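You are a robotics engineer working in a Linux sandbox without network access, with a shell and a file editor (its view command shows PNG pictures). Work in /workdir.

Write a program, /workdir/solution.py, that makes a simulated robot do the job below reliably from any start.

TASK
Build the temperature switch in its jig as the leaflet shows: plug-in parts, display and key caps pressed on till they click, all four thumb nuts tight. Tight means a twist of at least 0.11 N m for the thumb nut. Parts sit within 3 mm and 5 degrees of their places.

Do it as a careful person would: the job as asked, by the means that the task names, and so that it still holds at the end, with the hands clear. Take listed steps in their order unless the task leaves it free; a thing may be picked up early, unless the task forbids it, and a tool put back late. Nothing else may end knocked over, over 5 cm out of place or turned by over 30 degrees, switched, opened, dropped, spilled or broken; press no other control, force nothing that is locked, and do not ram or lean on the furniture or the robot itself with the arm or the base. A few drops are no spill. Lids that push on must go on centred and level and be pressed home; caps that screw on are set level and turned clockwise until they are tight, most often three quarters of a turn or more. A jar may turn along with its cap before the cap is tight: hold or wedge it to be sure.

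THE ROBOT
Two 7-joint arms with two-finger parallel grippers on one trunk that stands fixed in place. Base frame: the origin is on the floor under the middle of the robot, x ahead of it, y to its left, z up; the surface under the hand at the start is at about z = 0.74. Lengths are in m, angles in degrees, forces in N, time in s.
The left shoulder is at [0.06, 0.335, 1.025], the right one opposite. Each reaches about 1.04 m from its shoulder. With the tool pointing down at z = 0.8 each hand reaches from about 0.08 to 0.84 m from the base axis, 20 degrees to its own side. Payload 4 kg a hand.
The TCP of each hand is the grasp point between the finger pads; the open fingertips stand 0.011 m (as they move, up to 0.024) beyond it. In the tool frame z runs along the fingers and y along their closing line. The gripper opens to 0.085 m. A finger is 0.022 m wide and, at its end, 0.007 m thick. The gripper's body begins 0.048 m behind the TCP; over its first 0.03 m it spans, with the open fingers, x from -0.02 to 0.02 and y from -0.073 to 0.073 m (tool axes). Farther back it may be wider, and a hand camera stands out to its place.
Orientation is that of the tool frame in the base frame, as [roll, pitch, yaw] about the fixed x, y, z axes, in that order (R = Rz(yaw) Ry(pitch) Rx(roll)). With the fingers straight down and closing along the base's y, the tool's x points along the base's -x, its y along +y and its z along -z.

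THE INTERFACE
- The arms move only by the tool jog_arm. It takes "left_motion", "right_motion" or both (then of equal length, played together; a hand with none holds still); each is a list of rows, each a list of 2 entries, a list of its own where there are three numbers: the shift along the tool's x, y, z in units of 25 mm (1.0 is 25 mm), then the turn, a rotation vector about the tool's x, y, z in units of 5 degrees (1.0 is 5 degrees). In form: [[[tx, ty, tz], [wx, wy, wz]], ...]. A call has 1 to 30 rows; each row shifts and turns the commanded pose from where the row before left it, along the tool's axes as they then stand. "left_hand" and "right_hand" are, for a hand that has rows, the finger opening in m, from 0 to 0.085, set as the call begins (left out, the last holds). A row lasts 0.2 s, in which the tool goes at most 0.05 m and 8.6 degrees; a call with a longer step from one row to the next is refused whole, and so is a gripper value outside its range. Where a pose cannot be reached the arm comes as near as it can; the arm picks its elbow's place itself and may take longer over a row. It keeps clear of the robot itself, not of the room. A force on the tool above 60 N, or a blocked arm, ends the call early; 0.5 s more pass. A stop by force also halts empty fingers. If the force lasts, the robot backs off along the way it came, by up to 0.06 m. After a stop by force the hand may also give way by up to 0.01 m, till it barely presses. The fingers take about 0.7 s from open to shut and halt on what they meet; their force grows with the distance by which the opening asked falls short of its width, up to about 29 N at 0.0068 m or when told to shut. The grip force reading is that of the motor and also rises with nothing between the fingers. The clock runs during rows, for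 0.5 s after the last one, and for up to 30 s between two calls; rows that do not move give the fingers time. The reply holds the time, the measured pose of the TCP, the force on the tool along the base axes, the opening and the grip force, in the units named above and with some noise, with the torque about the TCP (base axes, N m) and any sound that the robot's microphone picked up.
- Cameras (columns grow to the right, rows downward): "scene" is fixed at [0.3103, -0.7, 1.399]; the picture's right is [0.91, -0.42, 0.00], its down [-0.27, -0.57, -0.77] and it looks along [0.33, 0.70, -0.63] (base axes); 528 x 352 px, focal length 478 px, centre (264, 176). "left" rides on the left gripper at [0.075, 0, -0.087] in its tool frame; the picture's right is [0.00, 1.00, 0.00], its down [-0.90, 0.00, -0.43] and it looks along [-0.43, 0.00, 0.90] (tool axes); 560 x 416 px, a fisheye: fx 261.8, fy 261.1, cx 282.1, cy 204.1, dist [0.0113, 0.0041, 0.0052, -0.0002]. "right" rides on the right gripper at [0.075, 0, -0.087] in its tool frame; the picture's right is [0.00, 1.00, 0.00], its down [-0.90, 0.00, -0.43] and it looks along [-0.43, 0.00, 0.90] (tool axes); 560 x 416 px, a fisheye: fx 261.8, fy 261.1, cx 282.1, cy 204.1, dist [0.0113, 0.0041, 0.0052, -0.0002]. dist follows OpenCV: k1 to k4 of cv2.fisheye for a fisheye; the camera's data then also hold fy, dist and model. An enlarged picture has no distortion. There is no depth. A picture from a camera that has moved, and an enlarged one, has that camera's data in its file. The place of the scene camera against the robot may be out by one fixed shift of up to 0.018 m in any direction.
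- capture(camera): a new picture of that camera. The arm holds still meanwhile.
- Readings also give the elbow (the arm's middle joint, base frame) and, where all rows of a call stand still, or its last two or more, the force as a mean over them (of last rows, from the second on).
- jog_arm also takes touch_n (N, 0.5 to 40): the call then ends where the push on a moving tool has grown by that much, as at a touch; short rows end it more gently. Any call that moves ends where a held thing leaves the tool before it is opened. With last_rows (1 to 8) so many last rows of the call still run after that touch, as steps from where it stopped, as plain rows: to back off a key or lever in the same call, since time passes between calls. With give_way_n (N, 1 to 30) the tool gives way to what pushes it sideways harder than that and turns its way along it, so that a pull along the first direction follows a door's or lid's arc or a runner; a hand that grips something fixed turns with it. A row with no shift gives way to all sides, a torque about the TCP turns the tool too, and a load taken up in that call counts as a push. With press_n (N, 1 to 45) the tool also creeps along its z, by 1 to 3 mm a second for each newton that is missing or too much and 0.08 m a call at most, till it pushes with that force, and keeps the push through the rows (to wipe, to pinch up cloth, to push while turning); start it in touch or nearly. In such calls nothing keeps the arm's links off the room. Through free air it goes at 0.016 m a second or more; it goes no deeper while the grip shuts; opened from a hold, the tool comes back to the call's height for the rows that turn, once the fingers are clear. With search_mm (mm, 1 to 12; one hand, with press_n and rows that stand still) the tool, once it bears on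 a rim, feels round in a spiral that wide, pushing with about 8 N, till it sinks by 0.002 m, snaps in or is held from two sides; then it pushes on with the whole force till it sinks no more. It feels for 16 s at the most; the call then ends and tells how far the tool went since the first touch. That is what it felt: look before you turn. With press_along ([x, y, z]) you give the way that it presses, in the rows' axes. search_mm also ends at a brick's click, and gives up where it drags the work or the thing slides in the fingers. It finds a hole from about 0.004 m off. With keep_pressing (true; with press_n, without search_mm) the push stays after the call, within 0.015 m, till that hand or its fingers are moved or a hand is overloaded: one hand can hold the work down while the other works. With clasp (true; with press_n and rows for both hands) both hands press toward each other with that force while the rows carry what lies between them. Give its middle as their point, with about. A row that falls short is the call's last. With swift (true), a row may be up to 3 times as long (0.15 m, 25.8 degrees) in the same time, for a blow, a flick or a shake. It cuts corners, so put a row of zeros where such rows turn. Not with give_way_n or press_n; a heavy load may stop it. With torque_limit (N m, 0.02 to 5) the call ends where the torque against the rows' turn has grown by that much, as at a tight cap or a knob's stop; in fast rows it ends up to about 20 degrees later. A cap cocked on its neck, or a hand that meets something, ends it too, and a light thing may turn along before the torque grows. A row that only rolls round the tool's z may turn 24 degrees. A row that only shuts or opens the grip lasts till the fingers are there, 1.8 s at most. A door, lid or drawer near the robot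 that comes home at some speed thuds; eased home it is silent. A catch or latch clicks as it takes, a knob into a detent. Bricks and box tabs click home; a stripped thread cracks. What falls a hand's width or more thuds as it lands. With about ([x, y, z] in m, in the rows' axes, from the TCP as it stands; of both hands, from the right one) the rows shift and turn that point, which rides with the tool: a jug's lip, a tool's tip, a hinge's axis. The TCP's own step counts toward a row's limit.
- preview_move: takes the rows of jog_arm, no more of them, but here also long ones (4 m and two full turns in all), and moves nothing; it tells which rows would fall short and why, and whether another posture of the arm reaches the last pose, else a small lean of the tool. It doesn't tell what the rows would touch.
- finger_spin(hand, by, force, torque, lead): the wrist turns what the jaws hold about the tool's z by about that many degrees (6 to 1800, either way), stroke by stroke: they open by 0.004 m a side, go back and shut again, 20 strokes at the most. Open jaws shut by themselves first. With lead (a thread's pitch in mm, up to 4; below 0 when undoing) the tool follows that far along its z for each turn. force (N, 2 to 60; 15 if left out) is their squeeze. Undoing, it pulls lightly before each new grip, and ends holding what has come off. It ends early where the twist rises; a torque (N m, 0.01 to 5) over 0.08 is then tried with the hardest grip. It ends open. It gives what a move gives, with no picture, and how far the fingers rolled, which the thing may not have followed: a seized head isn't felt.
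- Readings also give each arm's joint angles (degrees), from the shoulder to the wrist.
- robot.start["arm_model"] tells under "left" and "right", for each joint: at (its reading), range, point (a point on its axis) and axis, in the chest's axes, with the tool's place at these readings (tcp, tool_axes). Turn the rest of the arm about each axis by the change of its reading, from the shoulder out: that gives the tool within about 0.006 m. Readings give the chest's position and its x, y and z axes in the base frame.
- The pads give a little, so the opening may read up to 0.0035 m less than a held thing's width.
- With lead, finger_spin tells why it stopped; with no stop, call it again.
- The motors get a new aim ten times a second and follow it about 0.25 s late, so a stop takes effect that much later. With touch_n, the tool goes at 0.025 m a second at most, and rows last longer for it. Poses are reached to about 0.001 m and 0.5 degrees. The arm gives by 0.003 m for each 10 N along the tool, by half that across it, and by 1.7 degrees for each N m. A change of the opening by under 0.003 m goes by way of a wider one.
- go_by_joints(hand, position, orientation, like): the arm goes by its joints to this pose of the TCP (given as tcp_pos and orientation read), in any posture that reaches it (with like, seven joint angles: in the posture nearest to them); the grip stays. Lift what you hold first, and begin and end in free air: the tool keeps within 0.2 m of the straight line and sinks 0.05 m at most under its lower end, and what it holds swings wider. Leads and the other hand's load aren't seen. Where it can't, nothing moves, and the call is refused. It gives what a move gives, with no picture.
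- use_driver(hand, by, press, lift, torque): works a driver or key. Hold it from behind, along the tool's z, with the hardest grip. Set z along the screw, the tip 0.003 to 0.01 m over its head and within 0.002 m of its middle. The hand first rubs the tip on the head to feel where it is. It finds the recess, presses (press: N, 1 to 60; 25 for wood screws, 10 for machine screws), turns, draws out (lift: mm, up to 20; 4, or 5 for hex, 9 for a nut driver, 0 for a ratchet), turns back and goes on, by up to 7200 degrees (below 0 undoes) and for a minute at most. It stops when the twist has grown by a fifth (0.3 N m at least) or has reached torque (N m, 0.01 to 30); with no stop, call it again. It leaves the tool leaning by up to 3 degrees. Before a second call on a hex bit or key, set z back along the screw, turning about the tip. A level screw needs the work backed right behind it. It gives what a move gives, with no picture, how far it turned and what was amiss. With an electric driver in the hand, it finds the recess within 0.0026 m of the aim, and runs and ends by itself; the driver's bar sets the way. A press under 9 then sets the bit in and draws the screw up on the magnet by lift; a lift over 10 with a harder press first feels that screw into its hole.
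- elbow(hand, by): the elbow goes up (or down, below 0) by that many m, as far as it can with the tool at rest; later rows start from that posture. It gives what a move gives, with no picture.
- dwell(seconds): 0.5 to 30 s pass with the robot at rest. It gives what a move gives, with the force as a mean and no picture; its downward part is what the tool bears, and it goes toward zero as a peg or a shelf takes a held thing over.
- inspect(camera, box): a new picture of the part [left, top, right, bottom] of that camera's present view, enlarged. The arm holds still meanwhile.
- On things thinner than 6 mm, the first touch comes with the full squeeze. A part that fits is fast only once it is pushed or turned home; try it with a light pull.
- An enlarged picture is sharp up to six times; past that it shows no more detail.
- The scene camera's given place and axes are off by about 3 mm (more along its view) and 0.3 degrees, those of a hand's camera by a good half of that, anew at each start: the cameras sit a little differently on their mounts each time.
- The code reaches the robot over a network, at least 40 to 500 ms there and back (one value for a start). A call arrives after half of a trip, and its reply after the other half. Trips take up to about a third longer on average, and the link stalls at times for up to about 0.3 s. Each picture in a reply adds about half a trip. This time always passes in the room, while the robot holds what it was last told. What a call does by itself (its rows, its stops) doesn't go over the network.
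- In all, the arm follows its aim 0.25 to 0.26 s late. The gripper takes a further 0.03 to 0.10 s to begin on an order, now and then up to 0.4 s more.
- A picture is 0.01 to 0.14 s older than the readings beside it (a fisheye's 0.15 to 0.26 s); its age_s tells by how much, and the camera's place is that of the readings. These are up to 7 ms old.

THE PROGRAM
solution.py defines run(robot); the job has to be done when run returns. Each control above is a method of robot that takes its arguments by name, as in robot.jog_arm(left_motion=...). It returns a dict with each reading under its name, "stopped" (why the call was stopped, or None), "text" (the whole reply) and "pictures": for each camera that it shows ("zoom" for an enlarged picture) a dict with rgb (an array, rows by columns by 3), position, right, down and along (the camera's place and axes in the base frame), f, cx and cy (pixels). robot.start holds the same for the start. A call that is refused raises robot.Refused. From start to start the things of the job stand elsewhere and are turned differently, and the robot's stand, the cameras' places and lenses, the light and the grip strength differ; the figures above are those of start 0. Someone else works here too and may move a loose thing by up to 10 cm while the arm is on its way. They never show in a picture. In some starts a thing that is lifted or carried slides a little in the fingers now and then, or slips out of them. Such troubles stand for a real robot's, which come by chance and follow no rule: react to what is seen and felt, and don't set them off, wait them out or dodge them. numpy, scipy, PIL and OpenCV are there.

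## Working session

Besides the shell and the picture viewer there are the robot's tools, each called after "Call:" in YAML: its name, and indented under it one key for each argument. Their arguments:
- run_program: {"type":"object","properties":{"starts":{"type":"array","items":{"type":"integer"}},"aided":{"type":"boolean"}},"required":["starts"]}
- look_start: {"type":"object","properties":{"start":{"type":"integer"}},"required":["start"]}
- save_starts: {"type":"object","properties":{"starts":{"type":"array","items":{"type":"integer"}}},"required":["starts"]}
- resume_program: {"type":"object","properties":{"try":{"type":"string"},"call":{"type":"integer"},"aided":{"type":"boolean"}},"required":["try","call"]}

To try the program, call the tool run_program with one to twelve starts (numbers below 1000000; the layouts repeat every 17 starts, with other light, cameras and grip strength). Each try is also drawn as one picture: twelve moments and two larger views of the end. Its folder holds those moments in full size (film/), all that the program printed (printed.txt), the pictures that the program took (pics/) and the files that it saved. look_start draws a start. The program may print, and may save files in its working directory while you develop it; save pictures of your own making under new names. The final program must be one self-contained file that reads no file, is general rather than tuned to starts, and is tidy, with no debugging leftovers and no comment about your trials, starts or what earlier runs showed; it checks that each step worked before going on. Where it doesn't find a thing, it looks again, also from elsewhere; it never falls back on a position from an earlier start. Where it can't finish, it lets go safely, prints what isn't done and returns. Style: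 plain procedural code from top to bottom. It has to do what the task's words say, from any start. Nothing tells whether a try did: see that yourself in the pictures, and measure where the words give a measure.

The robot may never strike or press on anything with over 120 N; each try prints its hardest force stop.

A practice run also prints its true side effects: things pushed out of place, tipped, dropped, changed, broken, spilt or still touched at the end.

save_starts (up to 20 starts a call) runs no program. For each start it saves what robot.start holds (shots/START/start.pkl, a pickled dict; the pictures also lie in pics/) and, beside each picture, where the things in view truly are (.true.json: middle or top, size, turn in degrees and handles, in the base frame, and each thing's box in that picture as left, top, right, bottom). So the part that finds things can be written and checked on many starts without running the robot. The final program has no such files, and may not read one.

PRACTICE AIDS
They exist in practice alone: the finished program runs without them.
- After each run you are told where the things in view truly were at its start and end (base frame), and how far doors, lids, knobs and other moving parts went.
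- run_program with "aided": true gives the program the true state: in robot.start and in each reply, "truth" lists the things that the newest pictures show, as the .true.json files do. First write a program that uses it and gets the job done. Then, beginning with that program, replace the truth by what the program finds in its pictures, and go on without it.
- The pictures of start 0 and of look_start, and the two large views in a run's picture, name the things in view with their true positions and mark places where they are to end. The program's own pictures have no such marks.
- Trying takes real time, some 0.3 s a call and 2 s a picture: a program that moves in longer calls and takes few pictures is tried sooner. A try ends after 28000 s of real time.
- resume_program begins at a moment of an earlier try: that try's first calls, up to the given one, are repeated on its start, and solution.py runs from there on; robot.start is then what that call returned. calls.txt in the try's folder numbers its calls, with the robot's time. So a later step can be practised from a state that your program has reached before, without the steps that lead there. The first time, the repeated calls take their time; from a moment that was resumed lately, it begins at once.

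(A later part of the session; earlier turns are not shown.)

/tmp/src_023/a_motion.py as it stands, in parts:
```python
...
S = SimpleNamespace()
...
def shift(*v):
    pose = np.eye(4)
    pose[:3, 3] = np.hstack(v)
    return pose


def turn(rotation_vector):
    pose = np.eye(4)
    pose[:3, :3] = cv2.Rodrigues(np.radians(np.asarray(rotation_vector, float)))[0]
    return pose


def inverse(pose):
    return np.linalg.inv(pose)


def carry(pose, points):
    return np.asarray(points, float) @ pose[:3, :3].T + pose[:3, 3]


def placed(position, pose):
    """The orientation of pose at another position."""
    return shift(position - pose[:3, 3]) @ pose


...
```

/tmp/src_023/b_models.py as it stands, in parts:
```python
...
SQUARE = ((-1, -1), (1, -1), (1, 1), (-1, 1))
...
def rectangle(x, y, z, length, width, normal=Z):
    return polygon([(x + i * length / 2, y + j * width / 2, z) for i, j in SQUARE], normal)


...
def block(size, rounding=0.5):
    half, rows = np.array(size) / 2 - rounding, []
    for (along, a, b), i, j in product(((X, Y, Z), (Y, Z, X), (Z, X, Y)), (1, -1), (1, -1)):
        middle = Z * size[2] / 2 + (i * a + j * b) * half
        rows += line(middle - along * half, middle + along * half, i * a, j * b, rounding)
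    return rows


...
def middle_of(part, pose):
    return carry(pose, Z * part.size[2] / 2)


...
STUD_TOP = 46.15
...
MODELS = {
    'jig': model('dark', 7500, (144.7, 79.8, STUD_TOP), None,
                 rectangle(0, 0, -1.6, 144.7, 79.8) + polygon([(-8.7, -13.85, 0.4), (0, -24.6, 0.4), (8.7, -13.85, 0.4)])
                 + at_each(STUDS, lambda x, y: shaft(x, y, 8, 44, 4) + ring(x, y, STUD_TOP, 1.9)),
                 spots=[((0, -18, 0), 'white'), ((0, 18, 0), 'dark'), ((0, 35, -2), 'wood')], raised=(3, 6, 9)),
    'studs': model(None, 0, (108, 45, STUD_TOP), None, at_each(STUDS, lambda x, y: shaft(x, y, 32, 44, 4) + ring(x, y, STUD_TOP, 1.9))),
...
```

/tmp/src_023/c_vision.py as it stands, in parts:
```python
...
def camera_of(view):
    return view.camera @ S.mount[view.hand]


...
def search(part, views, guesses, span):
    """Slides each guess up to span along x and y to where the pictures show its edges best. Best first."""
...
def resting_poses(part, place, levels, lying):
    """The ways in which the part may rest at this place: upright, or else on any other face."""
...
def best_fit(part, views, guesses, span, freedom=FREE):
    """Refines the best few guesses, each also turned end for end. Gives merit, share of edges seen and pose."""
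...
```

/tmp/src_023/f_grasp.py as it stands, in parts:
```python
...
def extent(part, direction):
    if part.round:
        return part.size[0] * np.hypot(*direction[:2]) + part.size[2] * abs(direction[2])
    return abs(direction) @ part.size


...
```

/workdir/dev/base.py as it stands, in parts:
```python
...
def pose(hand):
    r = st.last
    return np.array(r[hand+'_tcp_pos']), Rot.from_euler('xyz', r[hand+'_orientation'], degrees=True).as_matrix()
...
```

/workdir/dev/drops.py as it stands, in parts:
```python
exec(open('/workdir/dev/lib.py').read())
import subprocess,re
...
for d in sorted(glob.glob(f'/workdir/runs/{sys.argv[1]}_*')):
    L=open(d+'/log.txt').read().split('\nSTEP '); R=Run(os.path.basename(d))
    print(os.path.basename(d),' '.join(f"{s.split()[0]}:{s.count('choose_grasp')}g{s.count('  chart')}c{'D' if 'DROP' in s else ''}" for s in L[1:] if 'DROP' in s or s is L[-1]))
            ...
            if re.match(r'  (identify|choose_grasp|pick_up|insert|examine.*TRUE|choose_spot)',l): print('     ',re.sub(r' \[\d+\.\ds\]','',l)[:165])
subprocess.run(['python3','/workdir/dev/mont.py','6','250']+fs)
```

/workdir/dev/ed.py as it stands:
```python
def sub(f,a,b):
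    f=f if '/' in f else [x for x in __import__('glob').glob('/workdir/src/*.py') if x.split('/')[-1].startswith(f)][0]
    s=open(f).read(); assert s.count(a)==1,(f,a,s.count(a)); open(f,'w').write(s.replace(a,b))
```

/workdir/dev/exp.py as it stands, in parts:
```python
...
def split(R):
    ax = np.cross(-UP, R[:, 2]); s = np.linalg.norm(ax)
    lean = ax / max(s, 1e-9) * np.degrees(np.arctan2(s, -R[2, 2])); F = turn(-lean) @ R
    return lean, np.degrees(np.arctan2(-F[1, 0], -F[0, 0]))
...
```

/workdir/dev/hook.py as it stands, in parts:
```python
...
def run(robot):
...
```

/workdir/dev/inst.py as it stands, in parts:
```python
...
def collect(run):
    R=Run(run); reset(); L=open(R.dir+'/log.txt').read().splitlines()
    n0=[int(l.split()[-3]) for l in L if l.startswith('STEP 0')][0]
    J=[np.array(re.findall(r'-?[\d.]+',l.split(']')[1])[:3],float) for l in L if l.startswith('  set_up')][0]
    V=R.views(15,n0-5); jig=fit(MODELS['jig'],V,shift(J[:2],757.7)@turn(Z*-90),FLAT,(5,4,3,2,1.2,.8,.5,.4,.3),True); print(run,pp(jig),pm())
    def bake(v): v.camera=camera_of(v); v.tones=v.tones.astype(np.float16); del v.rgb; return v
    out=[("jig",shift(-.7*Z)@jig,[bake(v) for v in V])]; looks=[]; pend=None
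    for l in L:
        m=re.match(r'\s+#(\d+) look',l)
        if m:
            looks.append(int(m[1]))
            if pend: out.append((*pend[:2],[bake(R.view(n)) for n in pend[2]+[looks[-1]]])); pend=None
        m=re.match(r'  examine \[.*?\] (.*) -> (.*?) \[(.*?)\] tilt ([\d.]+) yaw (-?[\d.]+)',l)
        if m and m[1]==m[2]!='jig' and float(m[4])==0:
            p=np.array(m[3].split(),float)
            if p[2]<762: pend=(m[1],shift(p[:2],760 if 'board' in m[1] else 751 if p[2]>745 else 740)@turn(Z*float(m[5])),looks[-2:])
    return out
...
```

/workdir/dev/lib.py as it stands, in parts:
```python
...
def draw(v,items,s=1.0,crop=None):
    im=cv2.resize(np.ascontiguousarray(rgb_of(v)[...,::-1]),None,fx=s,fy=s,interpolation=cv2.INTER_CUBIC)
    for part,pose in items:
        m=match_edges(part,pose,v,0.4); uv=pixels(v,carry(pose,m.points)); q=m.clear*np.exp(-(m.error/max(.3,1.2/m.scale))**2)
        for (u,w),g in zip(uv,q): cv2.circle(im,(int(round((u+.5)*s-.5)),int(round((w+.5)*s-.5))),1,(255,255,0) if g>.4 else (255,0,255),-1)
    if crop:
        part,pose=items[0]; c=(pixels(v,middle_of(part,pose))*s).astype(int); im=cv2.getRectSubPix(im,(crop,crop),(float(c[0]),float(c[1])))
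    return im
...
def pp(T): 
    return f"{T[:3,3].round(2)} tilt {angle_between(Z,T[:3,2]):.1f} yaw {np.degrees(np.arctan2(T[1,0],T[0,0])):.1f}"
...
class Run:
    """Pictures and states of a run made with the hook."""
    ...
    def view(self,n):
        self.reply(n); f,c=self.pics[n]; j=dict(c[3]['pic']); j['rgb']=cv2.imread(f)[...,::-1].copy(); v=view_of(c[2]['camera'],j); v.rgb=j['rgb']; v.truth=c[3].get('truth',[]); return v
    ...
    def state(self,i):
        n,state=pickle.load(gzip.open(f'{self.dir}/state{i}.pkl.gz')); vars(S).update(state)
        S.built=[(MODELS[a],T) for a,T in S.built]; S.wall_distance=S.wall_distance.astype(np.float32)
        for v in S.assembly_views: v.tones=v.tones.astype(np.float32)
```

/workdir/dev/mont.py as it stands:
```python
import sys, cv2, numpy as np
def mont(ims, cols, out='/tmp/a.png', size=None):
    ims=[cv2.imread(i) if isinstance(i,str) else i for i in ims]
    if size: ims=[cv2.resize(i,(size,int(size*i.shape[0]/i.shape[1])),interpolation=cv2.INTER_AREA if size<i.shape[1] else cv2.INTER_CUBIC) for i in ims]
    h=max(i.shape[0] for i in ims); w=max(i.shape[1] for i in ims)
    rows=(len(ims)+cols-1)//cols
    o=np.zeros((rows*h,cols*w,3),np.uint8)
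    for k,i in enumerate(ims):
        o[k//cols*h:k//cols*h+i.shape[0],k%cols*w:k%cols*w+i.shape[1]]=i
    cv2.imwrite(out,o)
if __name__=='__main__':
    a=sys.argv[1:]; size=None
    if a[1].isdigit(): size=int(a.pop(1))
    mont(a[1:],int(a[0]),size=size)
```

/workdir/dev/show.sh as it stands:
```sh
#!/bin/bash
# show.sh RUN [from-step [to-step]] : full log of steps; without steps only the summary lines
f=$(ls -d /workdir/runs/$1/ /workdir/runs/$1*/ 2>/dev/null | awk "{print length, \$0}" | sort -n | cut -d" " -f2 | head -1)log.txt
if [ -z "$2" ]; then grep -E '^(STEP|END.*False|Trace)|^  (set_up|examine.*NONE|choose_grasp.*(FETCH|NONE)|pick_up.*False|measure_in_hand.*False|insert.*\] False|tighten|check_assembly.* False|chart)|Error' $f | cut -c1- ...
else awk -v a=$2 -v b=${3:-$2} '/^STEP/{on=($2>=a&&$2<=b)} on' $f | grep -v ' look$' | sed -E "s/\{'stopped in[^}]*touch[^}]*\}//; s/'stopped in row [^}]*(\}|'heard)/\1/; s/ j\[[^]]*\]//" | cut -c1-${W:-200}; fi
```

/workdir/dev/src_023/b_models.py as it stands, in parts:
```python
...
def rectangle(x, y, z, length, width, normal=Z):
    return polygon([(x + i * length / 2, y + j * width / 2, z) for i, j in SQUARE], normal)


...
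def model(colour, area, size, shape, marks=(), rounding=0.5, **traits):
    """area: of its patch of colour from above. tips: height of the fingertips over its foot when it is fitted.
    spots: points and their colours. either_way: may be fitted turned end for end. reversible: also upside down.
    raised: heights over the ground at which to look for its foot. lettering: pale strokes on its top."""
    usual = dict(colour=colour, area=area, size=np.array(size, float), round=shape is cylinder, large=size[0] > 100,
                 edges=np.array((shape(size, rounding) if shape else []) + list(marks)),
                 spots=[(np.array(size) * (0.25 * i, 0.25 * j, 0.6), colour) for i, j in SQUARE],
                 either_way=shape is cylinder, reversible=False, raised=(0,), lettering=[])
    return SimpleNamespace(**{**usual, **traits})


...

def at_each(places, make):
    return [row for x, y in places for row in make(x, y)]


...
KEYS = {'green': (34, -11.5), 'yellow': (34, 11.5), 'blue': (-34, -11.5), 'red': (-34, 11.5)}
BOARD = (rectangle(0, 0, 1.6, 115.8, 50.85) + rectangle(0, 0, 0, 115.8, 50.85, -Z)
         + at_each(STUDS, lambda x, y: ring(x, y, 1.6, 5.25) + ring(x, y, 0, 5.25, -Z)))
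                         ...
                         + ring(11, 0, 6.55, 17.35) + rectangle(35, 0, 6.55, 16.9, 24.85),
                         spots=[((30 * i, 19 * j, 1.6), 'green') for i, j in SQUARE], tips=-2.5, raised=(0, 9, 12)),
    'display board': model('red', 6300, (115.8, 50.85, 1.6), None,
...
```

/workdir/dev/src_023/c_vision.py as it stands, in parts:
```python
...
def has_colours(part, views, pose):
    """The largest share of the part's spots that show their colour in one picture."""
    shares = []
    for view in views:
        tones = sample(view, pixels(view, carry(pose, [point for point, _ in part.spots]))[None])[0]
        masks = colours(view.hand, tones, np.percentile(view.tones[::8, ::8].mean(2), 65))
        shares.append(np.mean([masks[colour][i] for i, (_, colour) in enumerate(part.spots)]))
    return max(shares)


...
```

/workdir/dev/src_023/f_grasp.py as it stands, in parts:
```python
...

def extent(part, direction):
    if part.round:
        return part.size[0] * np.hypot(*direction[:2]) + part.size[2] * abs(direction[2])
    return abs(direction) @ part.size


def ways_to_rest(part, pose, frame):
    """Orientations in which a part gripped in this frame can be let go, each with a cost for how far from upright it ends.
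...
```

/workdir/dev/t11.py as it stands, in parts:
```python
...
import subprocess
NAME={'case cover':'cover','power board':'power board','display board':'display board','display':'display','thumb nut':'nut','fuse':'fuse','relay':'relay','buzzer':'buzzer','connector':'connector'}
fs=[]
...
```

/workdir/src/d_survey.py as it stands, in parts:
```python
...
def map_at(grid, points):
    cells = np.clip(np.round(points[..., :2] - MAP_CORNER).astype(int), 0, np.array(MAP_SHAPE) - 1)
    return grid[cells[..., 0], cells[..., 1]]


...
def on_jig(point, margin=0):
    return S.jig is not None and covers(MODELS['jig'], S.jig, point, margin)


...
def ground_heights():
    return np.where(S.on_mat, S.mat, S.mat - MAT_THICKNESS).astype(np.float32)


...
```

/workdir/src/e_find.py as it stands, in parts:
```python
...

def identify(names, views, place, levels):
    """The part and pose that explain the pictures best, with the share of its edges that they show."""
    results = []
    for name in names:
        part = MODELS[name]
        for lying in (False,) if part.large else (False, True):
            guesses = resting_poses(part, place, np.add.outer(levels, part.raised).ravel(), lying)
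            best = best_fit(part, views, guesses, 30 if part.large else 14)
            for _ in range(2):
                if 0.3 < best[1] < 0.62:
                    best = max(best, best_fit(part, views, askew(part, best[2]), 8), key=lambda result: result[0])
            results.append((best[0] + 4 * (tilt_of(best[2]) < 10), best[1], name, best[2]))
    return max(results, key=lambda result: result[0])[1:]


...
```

```bash
cd /workdir; W=210 dev/show.sh 024_start1 0 | sed -n 1,75p
```

```text
STEP 0 power board call 44 t 101.8
    #45 t107 r r19  [ 430.  -400.  1019.5] lean [ 0.2 -0. ] yaw -90.0 F[-0.8, -0.4, 0.6] w85.2  
    #46 t110 l r13 {'left_hand': 85.0} [649.6 315.7 862.7] lean [-0.1 -0.1] yaw 90.1 F[0.2, 0.5, -0.3] w85.1  
    #48 t113 l r9 {'left_hand': 85.0} [551.  225.1 861.9] lean [-0.1 -0.1] yaw 90.1 F[0.8, -0.2, -0.3] w85.1  
  identify [0.9s] ['power board'] 2v at [580.14 230.36 759.8 ] -> power board 0.84 [579.93 230.08 760.22] tilt 0.2 yaw -90.1
  examine [0.9s] power board -> power board [579.9  230.08 760.23] tilt 0.0 yaw -90.0 TRUE [('power board', [0.1, -0.1, 2.0], -90.0, 0)]
  choose_grasp [0.0s] left cost 0.9 direct gap 59 [579.9  230.08 778.35] lean [-0.  0.] yaw 90.0
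    #50 t116 l r4 {'left_hand': 58.9} [579.9 230.2 841.7] lean [-0.1 -0. ] yaw 90.1 F[0.1, 0.2, 1.0] w59.4  
    #51 t119 l r9 {'touch_n': 5} [579.8 230.4 802.8] lean [-0.1 -0.1] yaw 90.1 F[-0.1, -0.8, -0.8] w59.4  
    #53 t122 l r8 {'touch_n': 4} [580.2 230.4 777.8] lean [-0.1 -0. ] yaw 90.1 F[-0.9, -0.4, 0.0] w59.4  
    #54 t124 l r3 {'left_hand': 0.0} [580.3 230.4 778.2] lean [-0.1 -0.1] yaw 89.9 F[0.1, 1.3, -1.0] w50.7  
    #55 t125 l r4  [580.  230.4 784.2] lean [-0.1 -0.1] yaw 89.9 F[0.2, 1.1, -1.2] w50.7  
  pick_up [0.1s] True share 0.86 [ 0.32  0.   17.74] tilt 180.0 yaw 0.0
    #56 t128 l r11  [580.9 198.6 842.3] lean [-0.3 -0.1] yaw 89.8 F[-0.8, -2.1, -0.3] w0.0  stopped in row 7 (left hand): the held thing left the tool
  insert [0.0s] False clicked False err [ -9.37 127.98  62.77]
    #57 t129 l r2 {'left_hand': 8.0} [581.5 202.4 842.1] lean [-0.2 -0.1] yaw 90.0 F[0.2, 1.0, -0.5] w8.1  
    #58 t130 l r3  [582.1 202.1 853.6] lean [-0.2 -0.1] yaw 90.0 F[1.2, 1.2, -0.2] w8.1  
    #59 t133 l r9 {'left_hand': 85.0} [650.7 285.6 862.6] lean [0.1 0.1] yaw 90.4 F[-0.7, -0.8, 0.1] w85.1  
    #61 t136 l r9 {'left_hand': 85.0} [550.8 195.  863. ] lean [0.1 0.1] yaw 90.4 F[1.0, 0.2, 0.2] w85.1  
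  identify [0.9s] ['power board'] 2v at [580.93 198.19 770.8 ] -> power board 0.89 [570.83 215.84 760.1 ] tilt 0.2 yaw -92.2
  examine [1.0s] power board -> power board [570.83 215.83 760.11] tilt 0.0 yaw -92.2 TRUE [('power board', [-0.8, 0.2, 2.1], -92.0, 0)]
  choose_grasp [0.0s] left cost 59.6 FETCH up [0. 0. 1.] gap 60 [570.83 215.83 781.24] lean [ 0. -0.] yaw 87.8
    #63 t139 l r4 {'left_hand': 59.9} [571.3 216.9 841.7] lean [0.1 0.2] yaw 87.8 F[0.0, -0.3, -0.1] w60.5  
    #64 t142 l r9 {'touch_n': 5} [571.2 216.4 804.8] lean [0.2 0.2] yaw 87.8 F[0.1, 0.3, 0.1] w60.5  
    #66 t145 l r8 {'touch_n': 4} [571.  216.3 781.4] lean [-0.1 -0.1] yaw 87.8 F[-0.3, 0.6, 0.1] w60.5  
    #67 t147 l r3 {'left_hand': 0.0} [572.9 216.  786.4] lean [ 0.1 -0.6] yaw 87.8 F[-0.6, -0.3, 7.4] w24.1  
    #68 t149 l r2 {'left_hand': 59.9} [572.7 215.9 786.4] lean [ 0.1 -0.6] yaw 87.8 F[0.6, 0.0, -0.8] w60.0  
  pick_up [0.1s] False share 0.86 
    #69 t151 l r8  [571.2 217.4 841.9] lean [-0.1  0.1] yaw 87.8 F[-0.2, 0.3, 0.1] w60.0  
    #70 t154 l r9 {'left_hand': 85.0} [640.2 301.  863. ] lean [-0.  -0.2] yaw 89.8 F[-1.0, -0.3, 1.0] w85.1  
    #72 t157 l r9 {'left_hand': 85.0} [541.3 211.3 862.6] lean [-0.  -0.2] yaw 89.8 F[0.7, 1.1, 0.8] w85.1  
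  identify [0.9s] ['power board'] 2v at [570.83 215.83 760.91] -> power board 0.87 [574.07 215.62 759.77] tilt 0.2 yaw -95.3
  examine [1.0s] power board -> power board [574.08 215.65 759.78] tilt 0.0 yaw -95.3 TRUE [('power board', [-0.1, 0.4, 2.4], -95.0, 0)]
  choose_grasp [0.1s] left cost 60.5 FETCH up [0. 0. 1.] gap 60 [574.08 215.65 780.9 ] lean [ 0. -0.] yaw -95.3
    #74 t164 l r25 {'left_hand': 59.9} [574.  216.5 841.5] lean [-0.1  0.1] yaw -95.4 F[-0.9, -0.3, 0.6] w60.1  
    #75 t167 l r9 {'touch_n': 5} [573.8 216.1 804.2] lean [-0.1  0.2] yaw -95.5 F[0.3, 0.5, -0.2] w60.1  
    #77 t170 l r8 {'touch_n': 4} [574.  216.6 779.6] lean [0.2 0.1] yaw -95.1 F[-1.0, 0.3, 0.1] w60.1  
    #78 t171 l r3 {'touch_n': 4} [573.4 215.8 780.9] lean [ 0.2 -0. ] yaw -95.1 F[0.4, 0.0, -0.3] w60.1  
    #79 t173 l r3 {'left_hand': 0.0} [575.6 215.5 786.3] lean [ 0.  -0.6] yaw -95.0 F[-0.1, 0.0, 9.1] w24.1  
    #80 t175 l r2 {'left_hand': 59.9} [575.5 215.5 786.3] lean [ 0.  -0.6] yaw -95.0 F[-0.1, 0.6, -1.1] w60.0  
  pick_up [0.1s] False share 0.91 
    #81 t178 l r8  [573.8 215.2 841.9] lean [0. 0.] yaw -95.1 F[-0.1, -0.4, 1.0] w60.0  
    #82 t184 l r28 {'left_hand': 85.0} [644.  301.2 863.8] lean [ 0.1 -0.2] yaw 90.0 F[-0.2, -0.7, -0.5] w84.6  
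    #84 t187 l r9 {'left_hand': 85.0} [543.7 211.  863.7] lean [ 0.1 -0.2] yaw 90.0 F[0.8, 0.6, -0.2] w84.6  
  identify [0.9s] ['power board'] 2v at [574.08 215.65 760.58] -> power board 0.84 [576.5  215.47 759.99] tilt 0.3 yaw -98.4
  examine [0.9s] power board -> power board [576.47 215.51 759.95] tilt 0.0 yaw -98.3 TRUE [('power board', [-0.5, -0.5, 2.3], -98.0, 0)]
  choose_grasp [0.0s] left cost 61.7 FETCH up [0. 0. 1.] gap 60 [576.85 218.1  779.4 ] lean [-7.9  1.2] yaw 81.7
    #86 t190 l r5 {'left_hand': 59.9} [577.9 226.4 841.7] lean [-7.9  1.1] yaw 81.8 F[0.2, -0.5, -0.3] w60.2  
    #87 t194 l r9 {'touch_n': 5} [577.1 221.4 803.2] lean [-7.9  1.1] yaw 81.8 F[-0.1, 0.2, 0.0] w60.2  
    #89 t196 l r8 {'touch_n': 4} [577.1 218.3 779.6] lean [-7.9  1.1] yaw 81.8 F[0.3, 0.2, -0.5] w60.2  
    #90 t198 l r3 {'left_hand': 0.0} [577.2 218.3 780. ] lean [-7.9  1.2] yaw 81.3 F[-0.4, 0.4, -0.2] w50.8  
    #91 t200 l r4  [577.  218.4 785.6] lean [-7.9  1.2] yaw 81.3 F[-0.5, 0.1, -0.3] w50.8  
  pick_up [0.0s] True share 0.86 [ 0.13  0.   20.  ] tilt 172.0 yaw 0.0
    #92 t202 l r7  [577.8 225.8 841.8] lean [-7.9  1.2] yaw 81.3 F[0.7, -0.6, -0.6] w50.8  
  measure_in_hand [0.3s] True [ 0.69 -0.3  19.85] tilt 171.8 yaw -0.2 agree 0.9 TRUE [('power board', [-0.6, 0.7, 2.0], -98.0, 1)]
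  choose_spot [0.4s] [419.92  63.5  761.18] lean [-8.2  0.6] yaw 89.8 rise 1.8
    #94 t206 l r8  [420.1  72.9 842.2] lean [-8.2  0.7] yaw 89.6 F[0.1, -0.1, 0.4] w50.8  
    #95 t209 l r10 {'touch_n': 5} [420.1  63.6 775.6] lean [-8.1  0.6] yaw 90.2 F[0.4, 0.6, -0.3] w50.8  
    #96 t212 l r11 {'touch_n': 2} [419.5  63.6 762.6] lean [-8.1  0.5] yaw 90.1 F[0.0, -0.5, 0.8] w50.8  
    #97 t214 l r2 {'left_hand': 58.8} [419.5  63.6 761.3] lean [-8.1  0.5] yaw 90.1 F[0.1, 0.4, 0.7] w59.2  
    #98 t216 l r9  [420.7  74.2 842.8] lean [-8.2  0.5] yaw 90.1 F[0.6, -0.5, 0.1] w59.2  
    #99 t219 l r9 {'left_hand': 85.0} [489.6 145.5 862.7] lean [-0.1  0.2] yaw 89.9 F[-0.7, -0.5, 0.1] w85.2  
    #101 t222 l r9 {'left_hand': 85.0} [389.4  55.3 863.7] lean [ 0. -0.] yaw 90.0 F[0.2, -0.3, -0.1] w85.2  
  identify [0.8s] ['power board'] 2v at [419.63  60.12 743.84] -> power board 0.87 [419.09  60.63 739.92] tilt 0.3 yaw -89.9
  examine [0.8s] power board -> power board [419.07  60.62 739.8 ] tilt 0.0 yaw -89.9 TRUE [('power board', [-0.1, 0.4, 2.4], -90.0, 0)]
  choose_grasp [0.0s] left cost 58.8 FETCH up [0. 0. 1.] gap 60 [419.07  60.62 760.92] lean [ 0. -0.] yaw 90.1
    #103 t225 l r4 {'left_hand': 59.9} [419.8  60.2 842.1] lean [ 0. -0.] yaw 90.0 F[0.0, 0.6, 0.4] w59.7  
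    #104 t229 l r11 {'touch_n': 5} [419.4  60.  785.2] lean [ 0. -0.] yaw 90.0 F[-0.2, 0.1, -0.1] w59.7  
    #106 t232 l r8 {'touch_n': 4} [419.3  60.9 761.1] lean [ 0. -0.] yaw 90.0 F[0.0, 0.7, -0.1] w59.7  
    #107 t234 l r3 {'left_hand': 0.0} [421.1  59.7 766.3] lean [-0.1 -0.3] yaw 90.0 F[-0.4, 1.0, 10.9] w23.6  
    #108 t236 l r2 {'left_hand': 59.9} [420.9  59.9 766.2] lean [ 0.  -0.3] yaw 90.0 F[0.8, -0.4, -0.7] w60.0  
  pick_up [0.0s] False share 0.87 
    #109 t238 l r9  [419.5  60.4 841.7] lean [0.2 0. ] yaw 90.0 F[0.2, 0.8, 0.7] w60.0  
    #110 t241 l r10 {'left_hand': 85.0} [489.5 145.5 862.2] lean [0.1 0. ] yaw 90.0 F[-0.3, -0.3, 0.0] w85.2  
    #112 t244 l r9 {'left_hand': 85.0} [388.9  55.8 862.7] lean [ 0. -0.] yaw 90.0 F[0.4, 0.0, -0.2] w85.2  
```

```bash
cd /workdir; cat > /tmp/v.py <<'E'
exec(open('/workdir/dev/lib.py').read())
import re,subprocess
fs=[]
for name in ('024_start46','024_start4','024_start10','024_start35'):
    R=Run(name); s=open(R.dir+'/log.txt').read().split('\nSTEP ')[-1]
    n=int(re.findall(r'#(\d+)',s[:s.index('DROP')])[-1]); ns=[k for k in sorted(R.pics) if k>n]
    print(name,ns[:22]); print([l[:150] for l in s.splitlines() if 'DROP' in l])
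    pick=ns[:2]+(ns[:4][2:] if name!='024_start4' else [])
    for k in ns[:30]:
        v=R.view(k); T=[t for t in v.truth if t['name'] in('cover','case cover','power board') or 'cover' in t['name']]
        if k==ns[0] or (name=='024_start4' and k in ns[4:16]): print(k,[(t['name'],t['centre'],t['yaw'],t.get('tilt'),t.get('size')) for t in T if ('cover' in t['name'])==(name in('024_start46','024_start4'))])
    if name=='024_start4': pick+=ns[12:14]
    fs+=[R.pics[k][0] for k in pick]
subprocess.run(['python3','/workdir/dev/mont.py','4','380']+fs)
E
python3 /tmp/v.py | cut -c1-220
```

```text
024_start46 [514, 516, 518, 519, 521, 522, 525, 526, 528, 529, 532, 534, 536, 538, 540, 541, 543, 544, 547, 548, 550, 551]
['  DROP cover [  4.6  -17.04] first 14']
514 [('case cover', [0.588, 0.05, 0.793], -90.0, 14, [0.124, 0.059, 0.041])]
024_start4 [658, 660, 662, 664, 666, 667, 669, 670, 673, 674, 676, 677, 679, 681, 683, 685, 687, 689, 691, 692, 694, 695]
['  DROP cover [-6.87 -3.54] first 10']
658 [('case cover', [0.425, -0.038, 0.769], -86.0, 90, [0.124, 0.059, 0.041])]
666 [('case cover', [0.425, -0.038, 0.769], -86.0, 90, [0.124, 0.059, 0.041])]
667 [('case cover', [0.425, -0.038, 0.769], -86.0, 90, [0.124, 0.059, 0.041])]
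669 [('case cover', [0.425, -0.038, 0.769], -86.0, 90, [0.124, 0.059, 0.041])]
670 [('case cover', [0.425, -0.038, 0.769], -86.0, 90, [0.124, 0.059, 0.041])]
673 [('case cover', [0.425, -0.038, 0.769], -86.0, 90, [0.124, 0.059, 0.041])]
674 [('case cover', [0.425, -0.038, 0.769], -86.0, 90, [0.124, 0.059, 0.041])]
676 [('case cover', [0.425, -0.038, 0.769], -86.0, 90, [0.124, 0.059, 0.041])]
677 [('case cover', [0.425, -0.038, 0.769], -86.0, 90, [0.124, 0.059, 0.041])]
679 [('case cover', [0.425, -0.038, 0.769], -86.0, 90, [0.124, 0.059, 0.041])]
681 [('case cover', [0.425, -0.038, 0.769], -86.0, 90, [0.124, 0.059, 0.041])]
683 [('case cover', [0.425, -0.038, 0.769], -86.0, 90, [0.124, 0.059, 0.041])]
685 [('case cover', [0.425, -0.038, 0.769], -86.0, 90, [0.124, 0.059, 0.041])]
024_start10 [61, 63, 65, 67, 69, 70, 72, 73, 76, 77, 79, 80, 82, 84, 87, 89, 91, 93, 95, 96, 98, 99]
['  DROP power board [-17.66   2.86] first 0']
61 [('power board', [0.593, -0.08, 0.775], -90.0, 132, [0.116, 0.051, 0.007])]
024_start35 [63, 65, 67, 69, 71, 72, 74, 75, 78, 79, 81, 82, 84, 86, 89, 91, 93, 94, 96, 97, 100, 101]
['  DROP power board [-12.22  -3.64] first 0']
63 [('power board', [0.593, 0.067, 0.775], -90.0, 132, [0.116, 0.051, 0.007])]
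```

View /tmp/a.png

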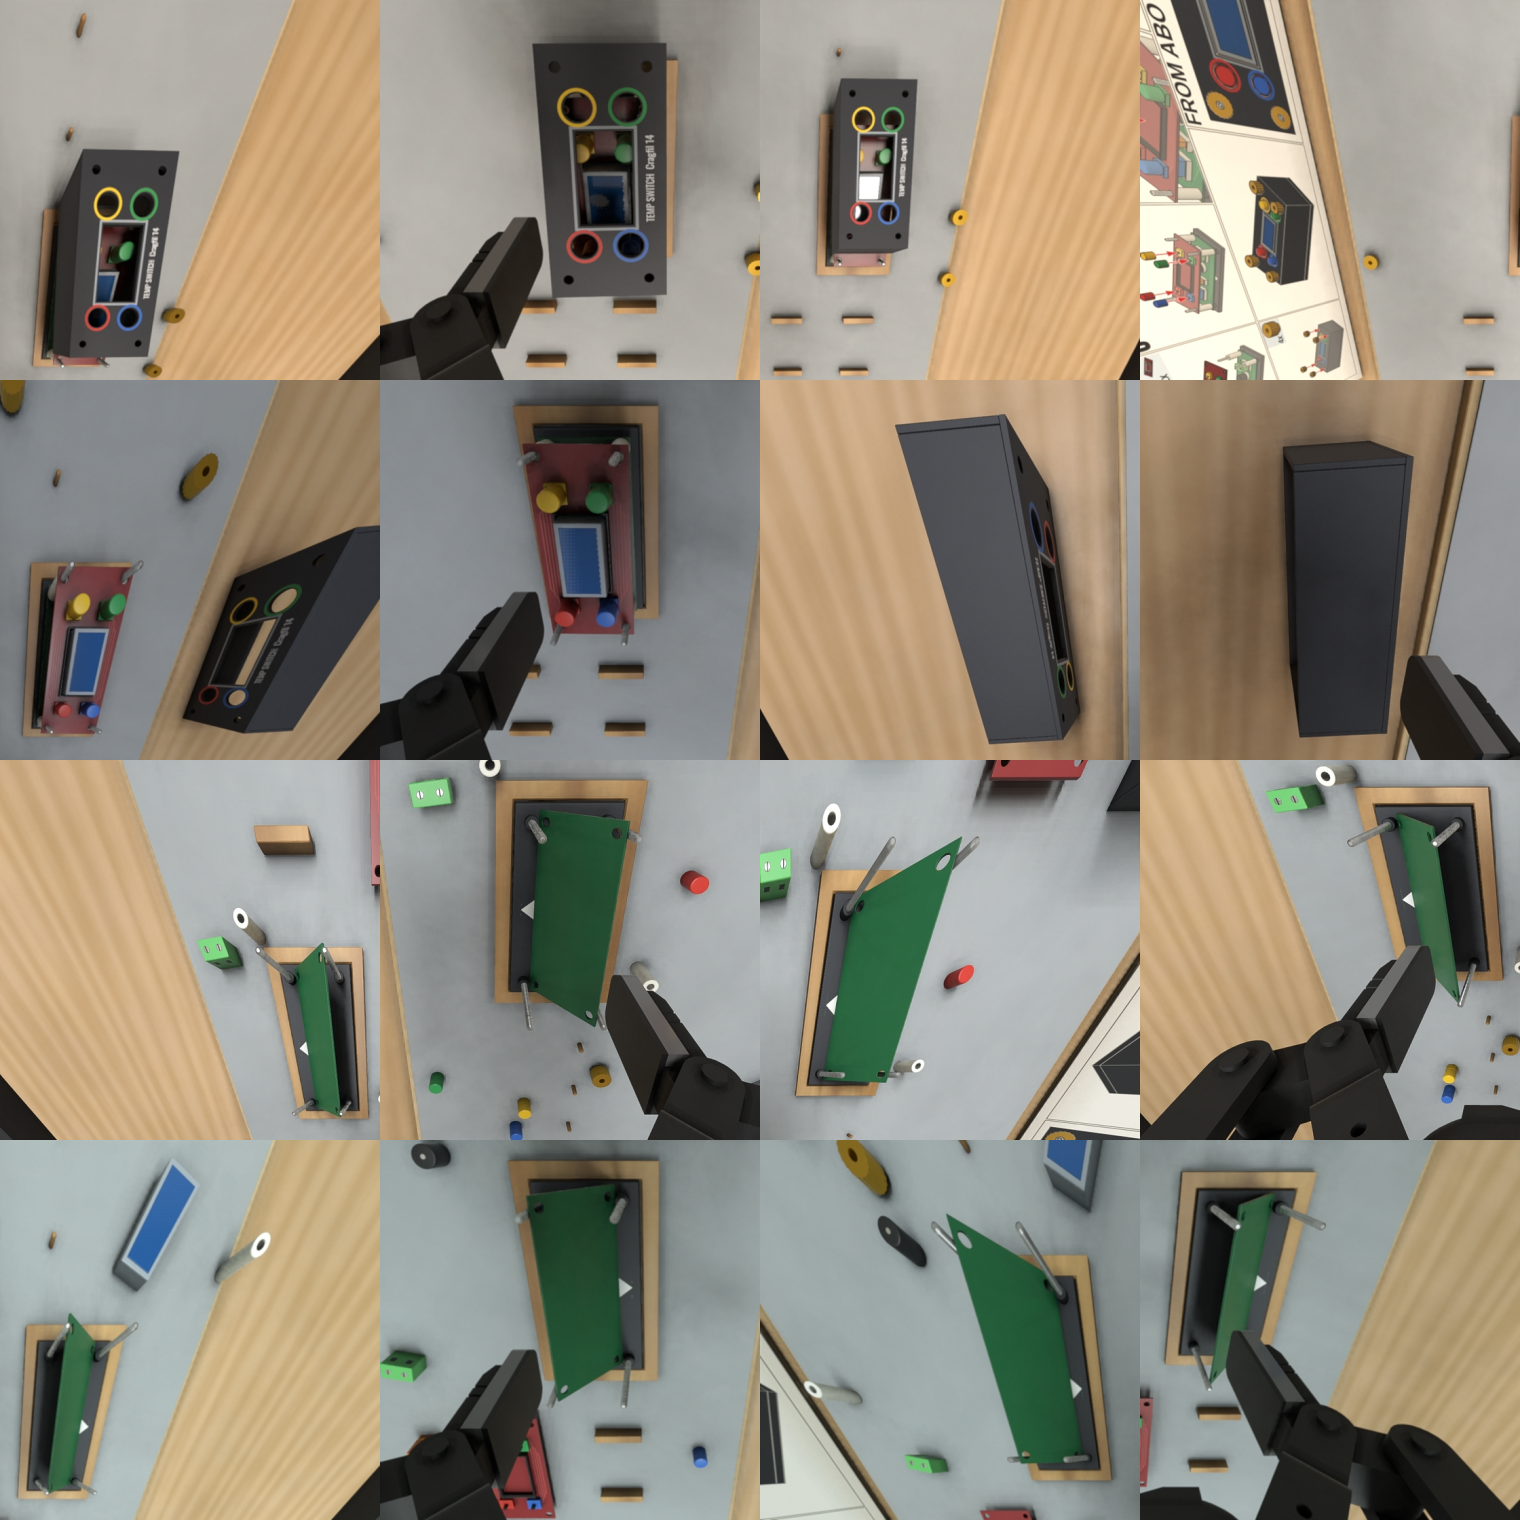

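```bash
cd /workdir; cp -r src dev/src_024; cat dev/ed.py; cat > /tmp/e.py <<'E'
exec(open('/workdir/dev/ed.py').read())
sub('b_','''    raised: heights over the ground at which to look for its foot. lettering: pale strokes on its top."""''',
'''    raised: heights over the ground at which to look for its foot. lettering: pale strokes on its top.
    socket: place along X, width and height of a socket by which a board can be gripped."""''')
sub('b_','''raised=(0,), lettering=[])''','''raised=(0,), lettering=[], socket=None)''')
sub('b_','''BOARD = (rectangle(0, 0, 1.6, 115.8, 50.85) + rectangle''','''BOARD = ([row for row in block((115.8, 50.85, 1.6), 0) if row[2] > 1.5] + rectangle''')
sub('b_','''for i, j in SQUARE], tips=-2.5, raised=(0, 9, 12)),''','''for i, j in SQUARE],
                         tips=-2.5, raised=(0, 9, 12), socket=(-11, 23.85, 6.55)),''')
sub('b_','''                           tips=-2.5, raised=(0, 9, 12)),''','''                           tips=-2.5, raised=(0, 9, 12), socket=(0, 28.7, 5.8)),''')
sub('b_','''def at_each(places''','''def extent(part, direction):
    if part.round:
        return part.size[0] * np.hypot(*direction[:2]) + part.size[2] * abs(direction[2])
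    return abs(direction) @ part.size


def at_each(places''')
sub('f_','''def extent(part, direction):
    if part.round:
        return part.size[0] * np.hypot(*direction[:2]) + part.size[2] * abs(direction[2])
    return abs(direction) @ part.size


''','')
sub('c_','''        shares.append(np.mean([masks[colour][i] for i, (_, colour) in enumerate(part.spots)]))''',
'''        hidden = part.large and carry(inverse(pose), camera_of(view)[:3, 3])[2] < part.size[2]
        shares.append(np.mean([masks[part.colour if hidden else colour][i] for i, (_, colour) in enumerate(part.spots)]))''')
sub('e_','''def identify(names''','''def tumbled(part, views, place, levels):
    """Poses of a large part that is rolled and pitched in any way. Its long edges tell its heading even so."""
    ranked = [pose for _, pose in search(part, views, resting_poses(part, place, levels[::2], False), 30)]
    headings = ranked[0], next(pose for pose in ranked if abs(pose[:3, 0] @ ranked[0][:3, 0]) < 0.98)
    attitudes = [placed(0 * Z, heading) @ turn(Y * pitch) @ turn(X * roll)
                 for heading, pitch, roll in product(headings, range(-24, 25, 6), range(0, 360, 10))]
    return [shift(place[:2], level + extent(part, attitude[2, :3]) / 2) @ attitude @ shift(-Z * part.size[2] / 2)
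            for attitude, level in product(attitudes, levels[::2])]


def identify(names''')
sub('e_','''        part = MODELS[name]
        for lying in (False,) if part.large else (False, True):
            guesses = resting_poses(part, place, np.add.outer(levels, part.raised).ravel(), lying)
            best = best_fit(part, views, guesses, 30 if part.large else 14)
''','''        part = MODELS[name]
        for lying in (False, True):
            if not (lying and part.large):
                guesses = resting_poses(part, place, np.add.outer(levels, part.raised).ravel(), lying)
            elif name != 'jig' and max(result[1] for result in results) < 0.62:
                guesses = tumbled(part, views, place, levels)
            else:
                continue
            best = best_fit(part, views, guesses, 30 if part.large else 14)
''')
E
python3 /tmp/e.py; cat > dev/t20.py <<'E'
exec(open('/workdir/dev/lib.py').read())
import re
ims=[]
for name,step,pn,ns,place in (('024_start46',15,'cover',(514,516),(594.25,52.91,802.85)),('024_start4',15,'cover',(691,692),(419.9,-52.25,759.8)),('024_start10',0,'power board',(61,63),(574.1,-77.88,802.95)),('024_start10',0,'power board',(61,67),(574.1,-77.88,802.95)),('024_start35',0,'power board',(63,65),(580.37,66.34,802.85)),('024_start35',0,'power board',(63,69),(580.37,66.34,802.85))):
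    R=Run(name); R.state(step)
    if name=='024_start4':
        s=open(R.dir+'/log.txt').read(); i=s.index('2v at [419.88'); ns=[int(x) for x in re.findall(r'#(\d+) look',s[:i])[-2:]]
    views=R.views(*ns); part=MODELS[pn]; place=np.array(place)
    levels=np.unique(map_at(ground_heights(), place + 35*np.array([X,-X,Y,-Y]))); levels=np.linspace(levels[0],levels[-1],2*len(levels)-1)
    if on_jig(place,5): levels=np.arange(S.mat,S.jig[2,3]+STUD_TOP+2,3)
    t=time.time(); share,found,pose=identify(['jig','cover'] if pn=='cover' else [pn],views,place,levels)
    print(name,ns,len(views),f'{time.time()-t:.0f}s',found,round(share,2),pp(pose),middle_of(MODELS[found],pose),flush=True)
    ims+=[cv2.resize(draw(v,[(MODELS[found],pose)]),(380,380)) for v in views[:2]]
cv2.imwrite('/tmp/a.png',np.vstack([np.hstack(ims[i:i+4]) for i in range(0,12,4)]))
E
python3 dev/t20.py; nproc
```

```text
def sub(f,a,b):
    f=f if '/' in f else [x for x in __import__('glob').glob('/workdir/src/*.py') if x.split('/')[-1].startswith(f)][0]
    s=open(f).read(); assert s.count(a)==1,(f,a,s.count(a)); open(f,'w').write(s.replace(a,b))
024_start46 (514, 516) 2 32s cover 0.75 [588.92  55.13 773.16] tilt 14.2 yaw -89.6 [588.22  50.14 793.05]
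024_start4 [705, 707] 2 4s cover 0.75 [404.68 -39.17 769.58] tilt 89.9 yaw 93.6 [425.16 -37.89 769.61]
024_start10 (61, 63) 2 26s power board 0.73 [590.67 -79.87 776.74] tilt 131.7 yaw 90.0 [591.26 -79.87 776.21]
024_start10 (61, 67) 4 53s power board 0.7 [590.65 -79.91 776.94] tilt 131.7 yaw 89.9 [591.24 -79.91 776.41]
024_start35 (63, 65) 2 27s power board 0.65 [591.13  66.51 776.22] tilt 131.9 yaw -89.7 [591.73  66.52 775.69]
024_start35 (63, 69) 4 55s power board 0.62 [591.13  67.19 776.77] tilt 131.7 yaw 90.2 [591.73  67.19 776.24]
2
```

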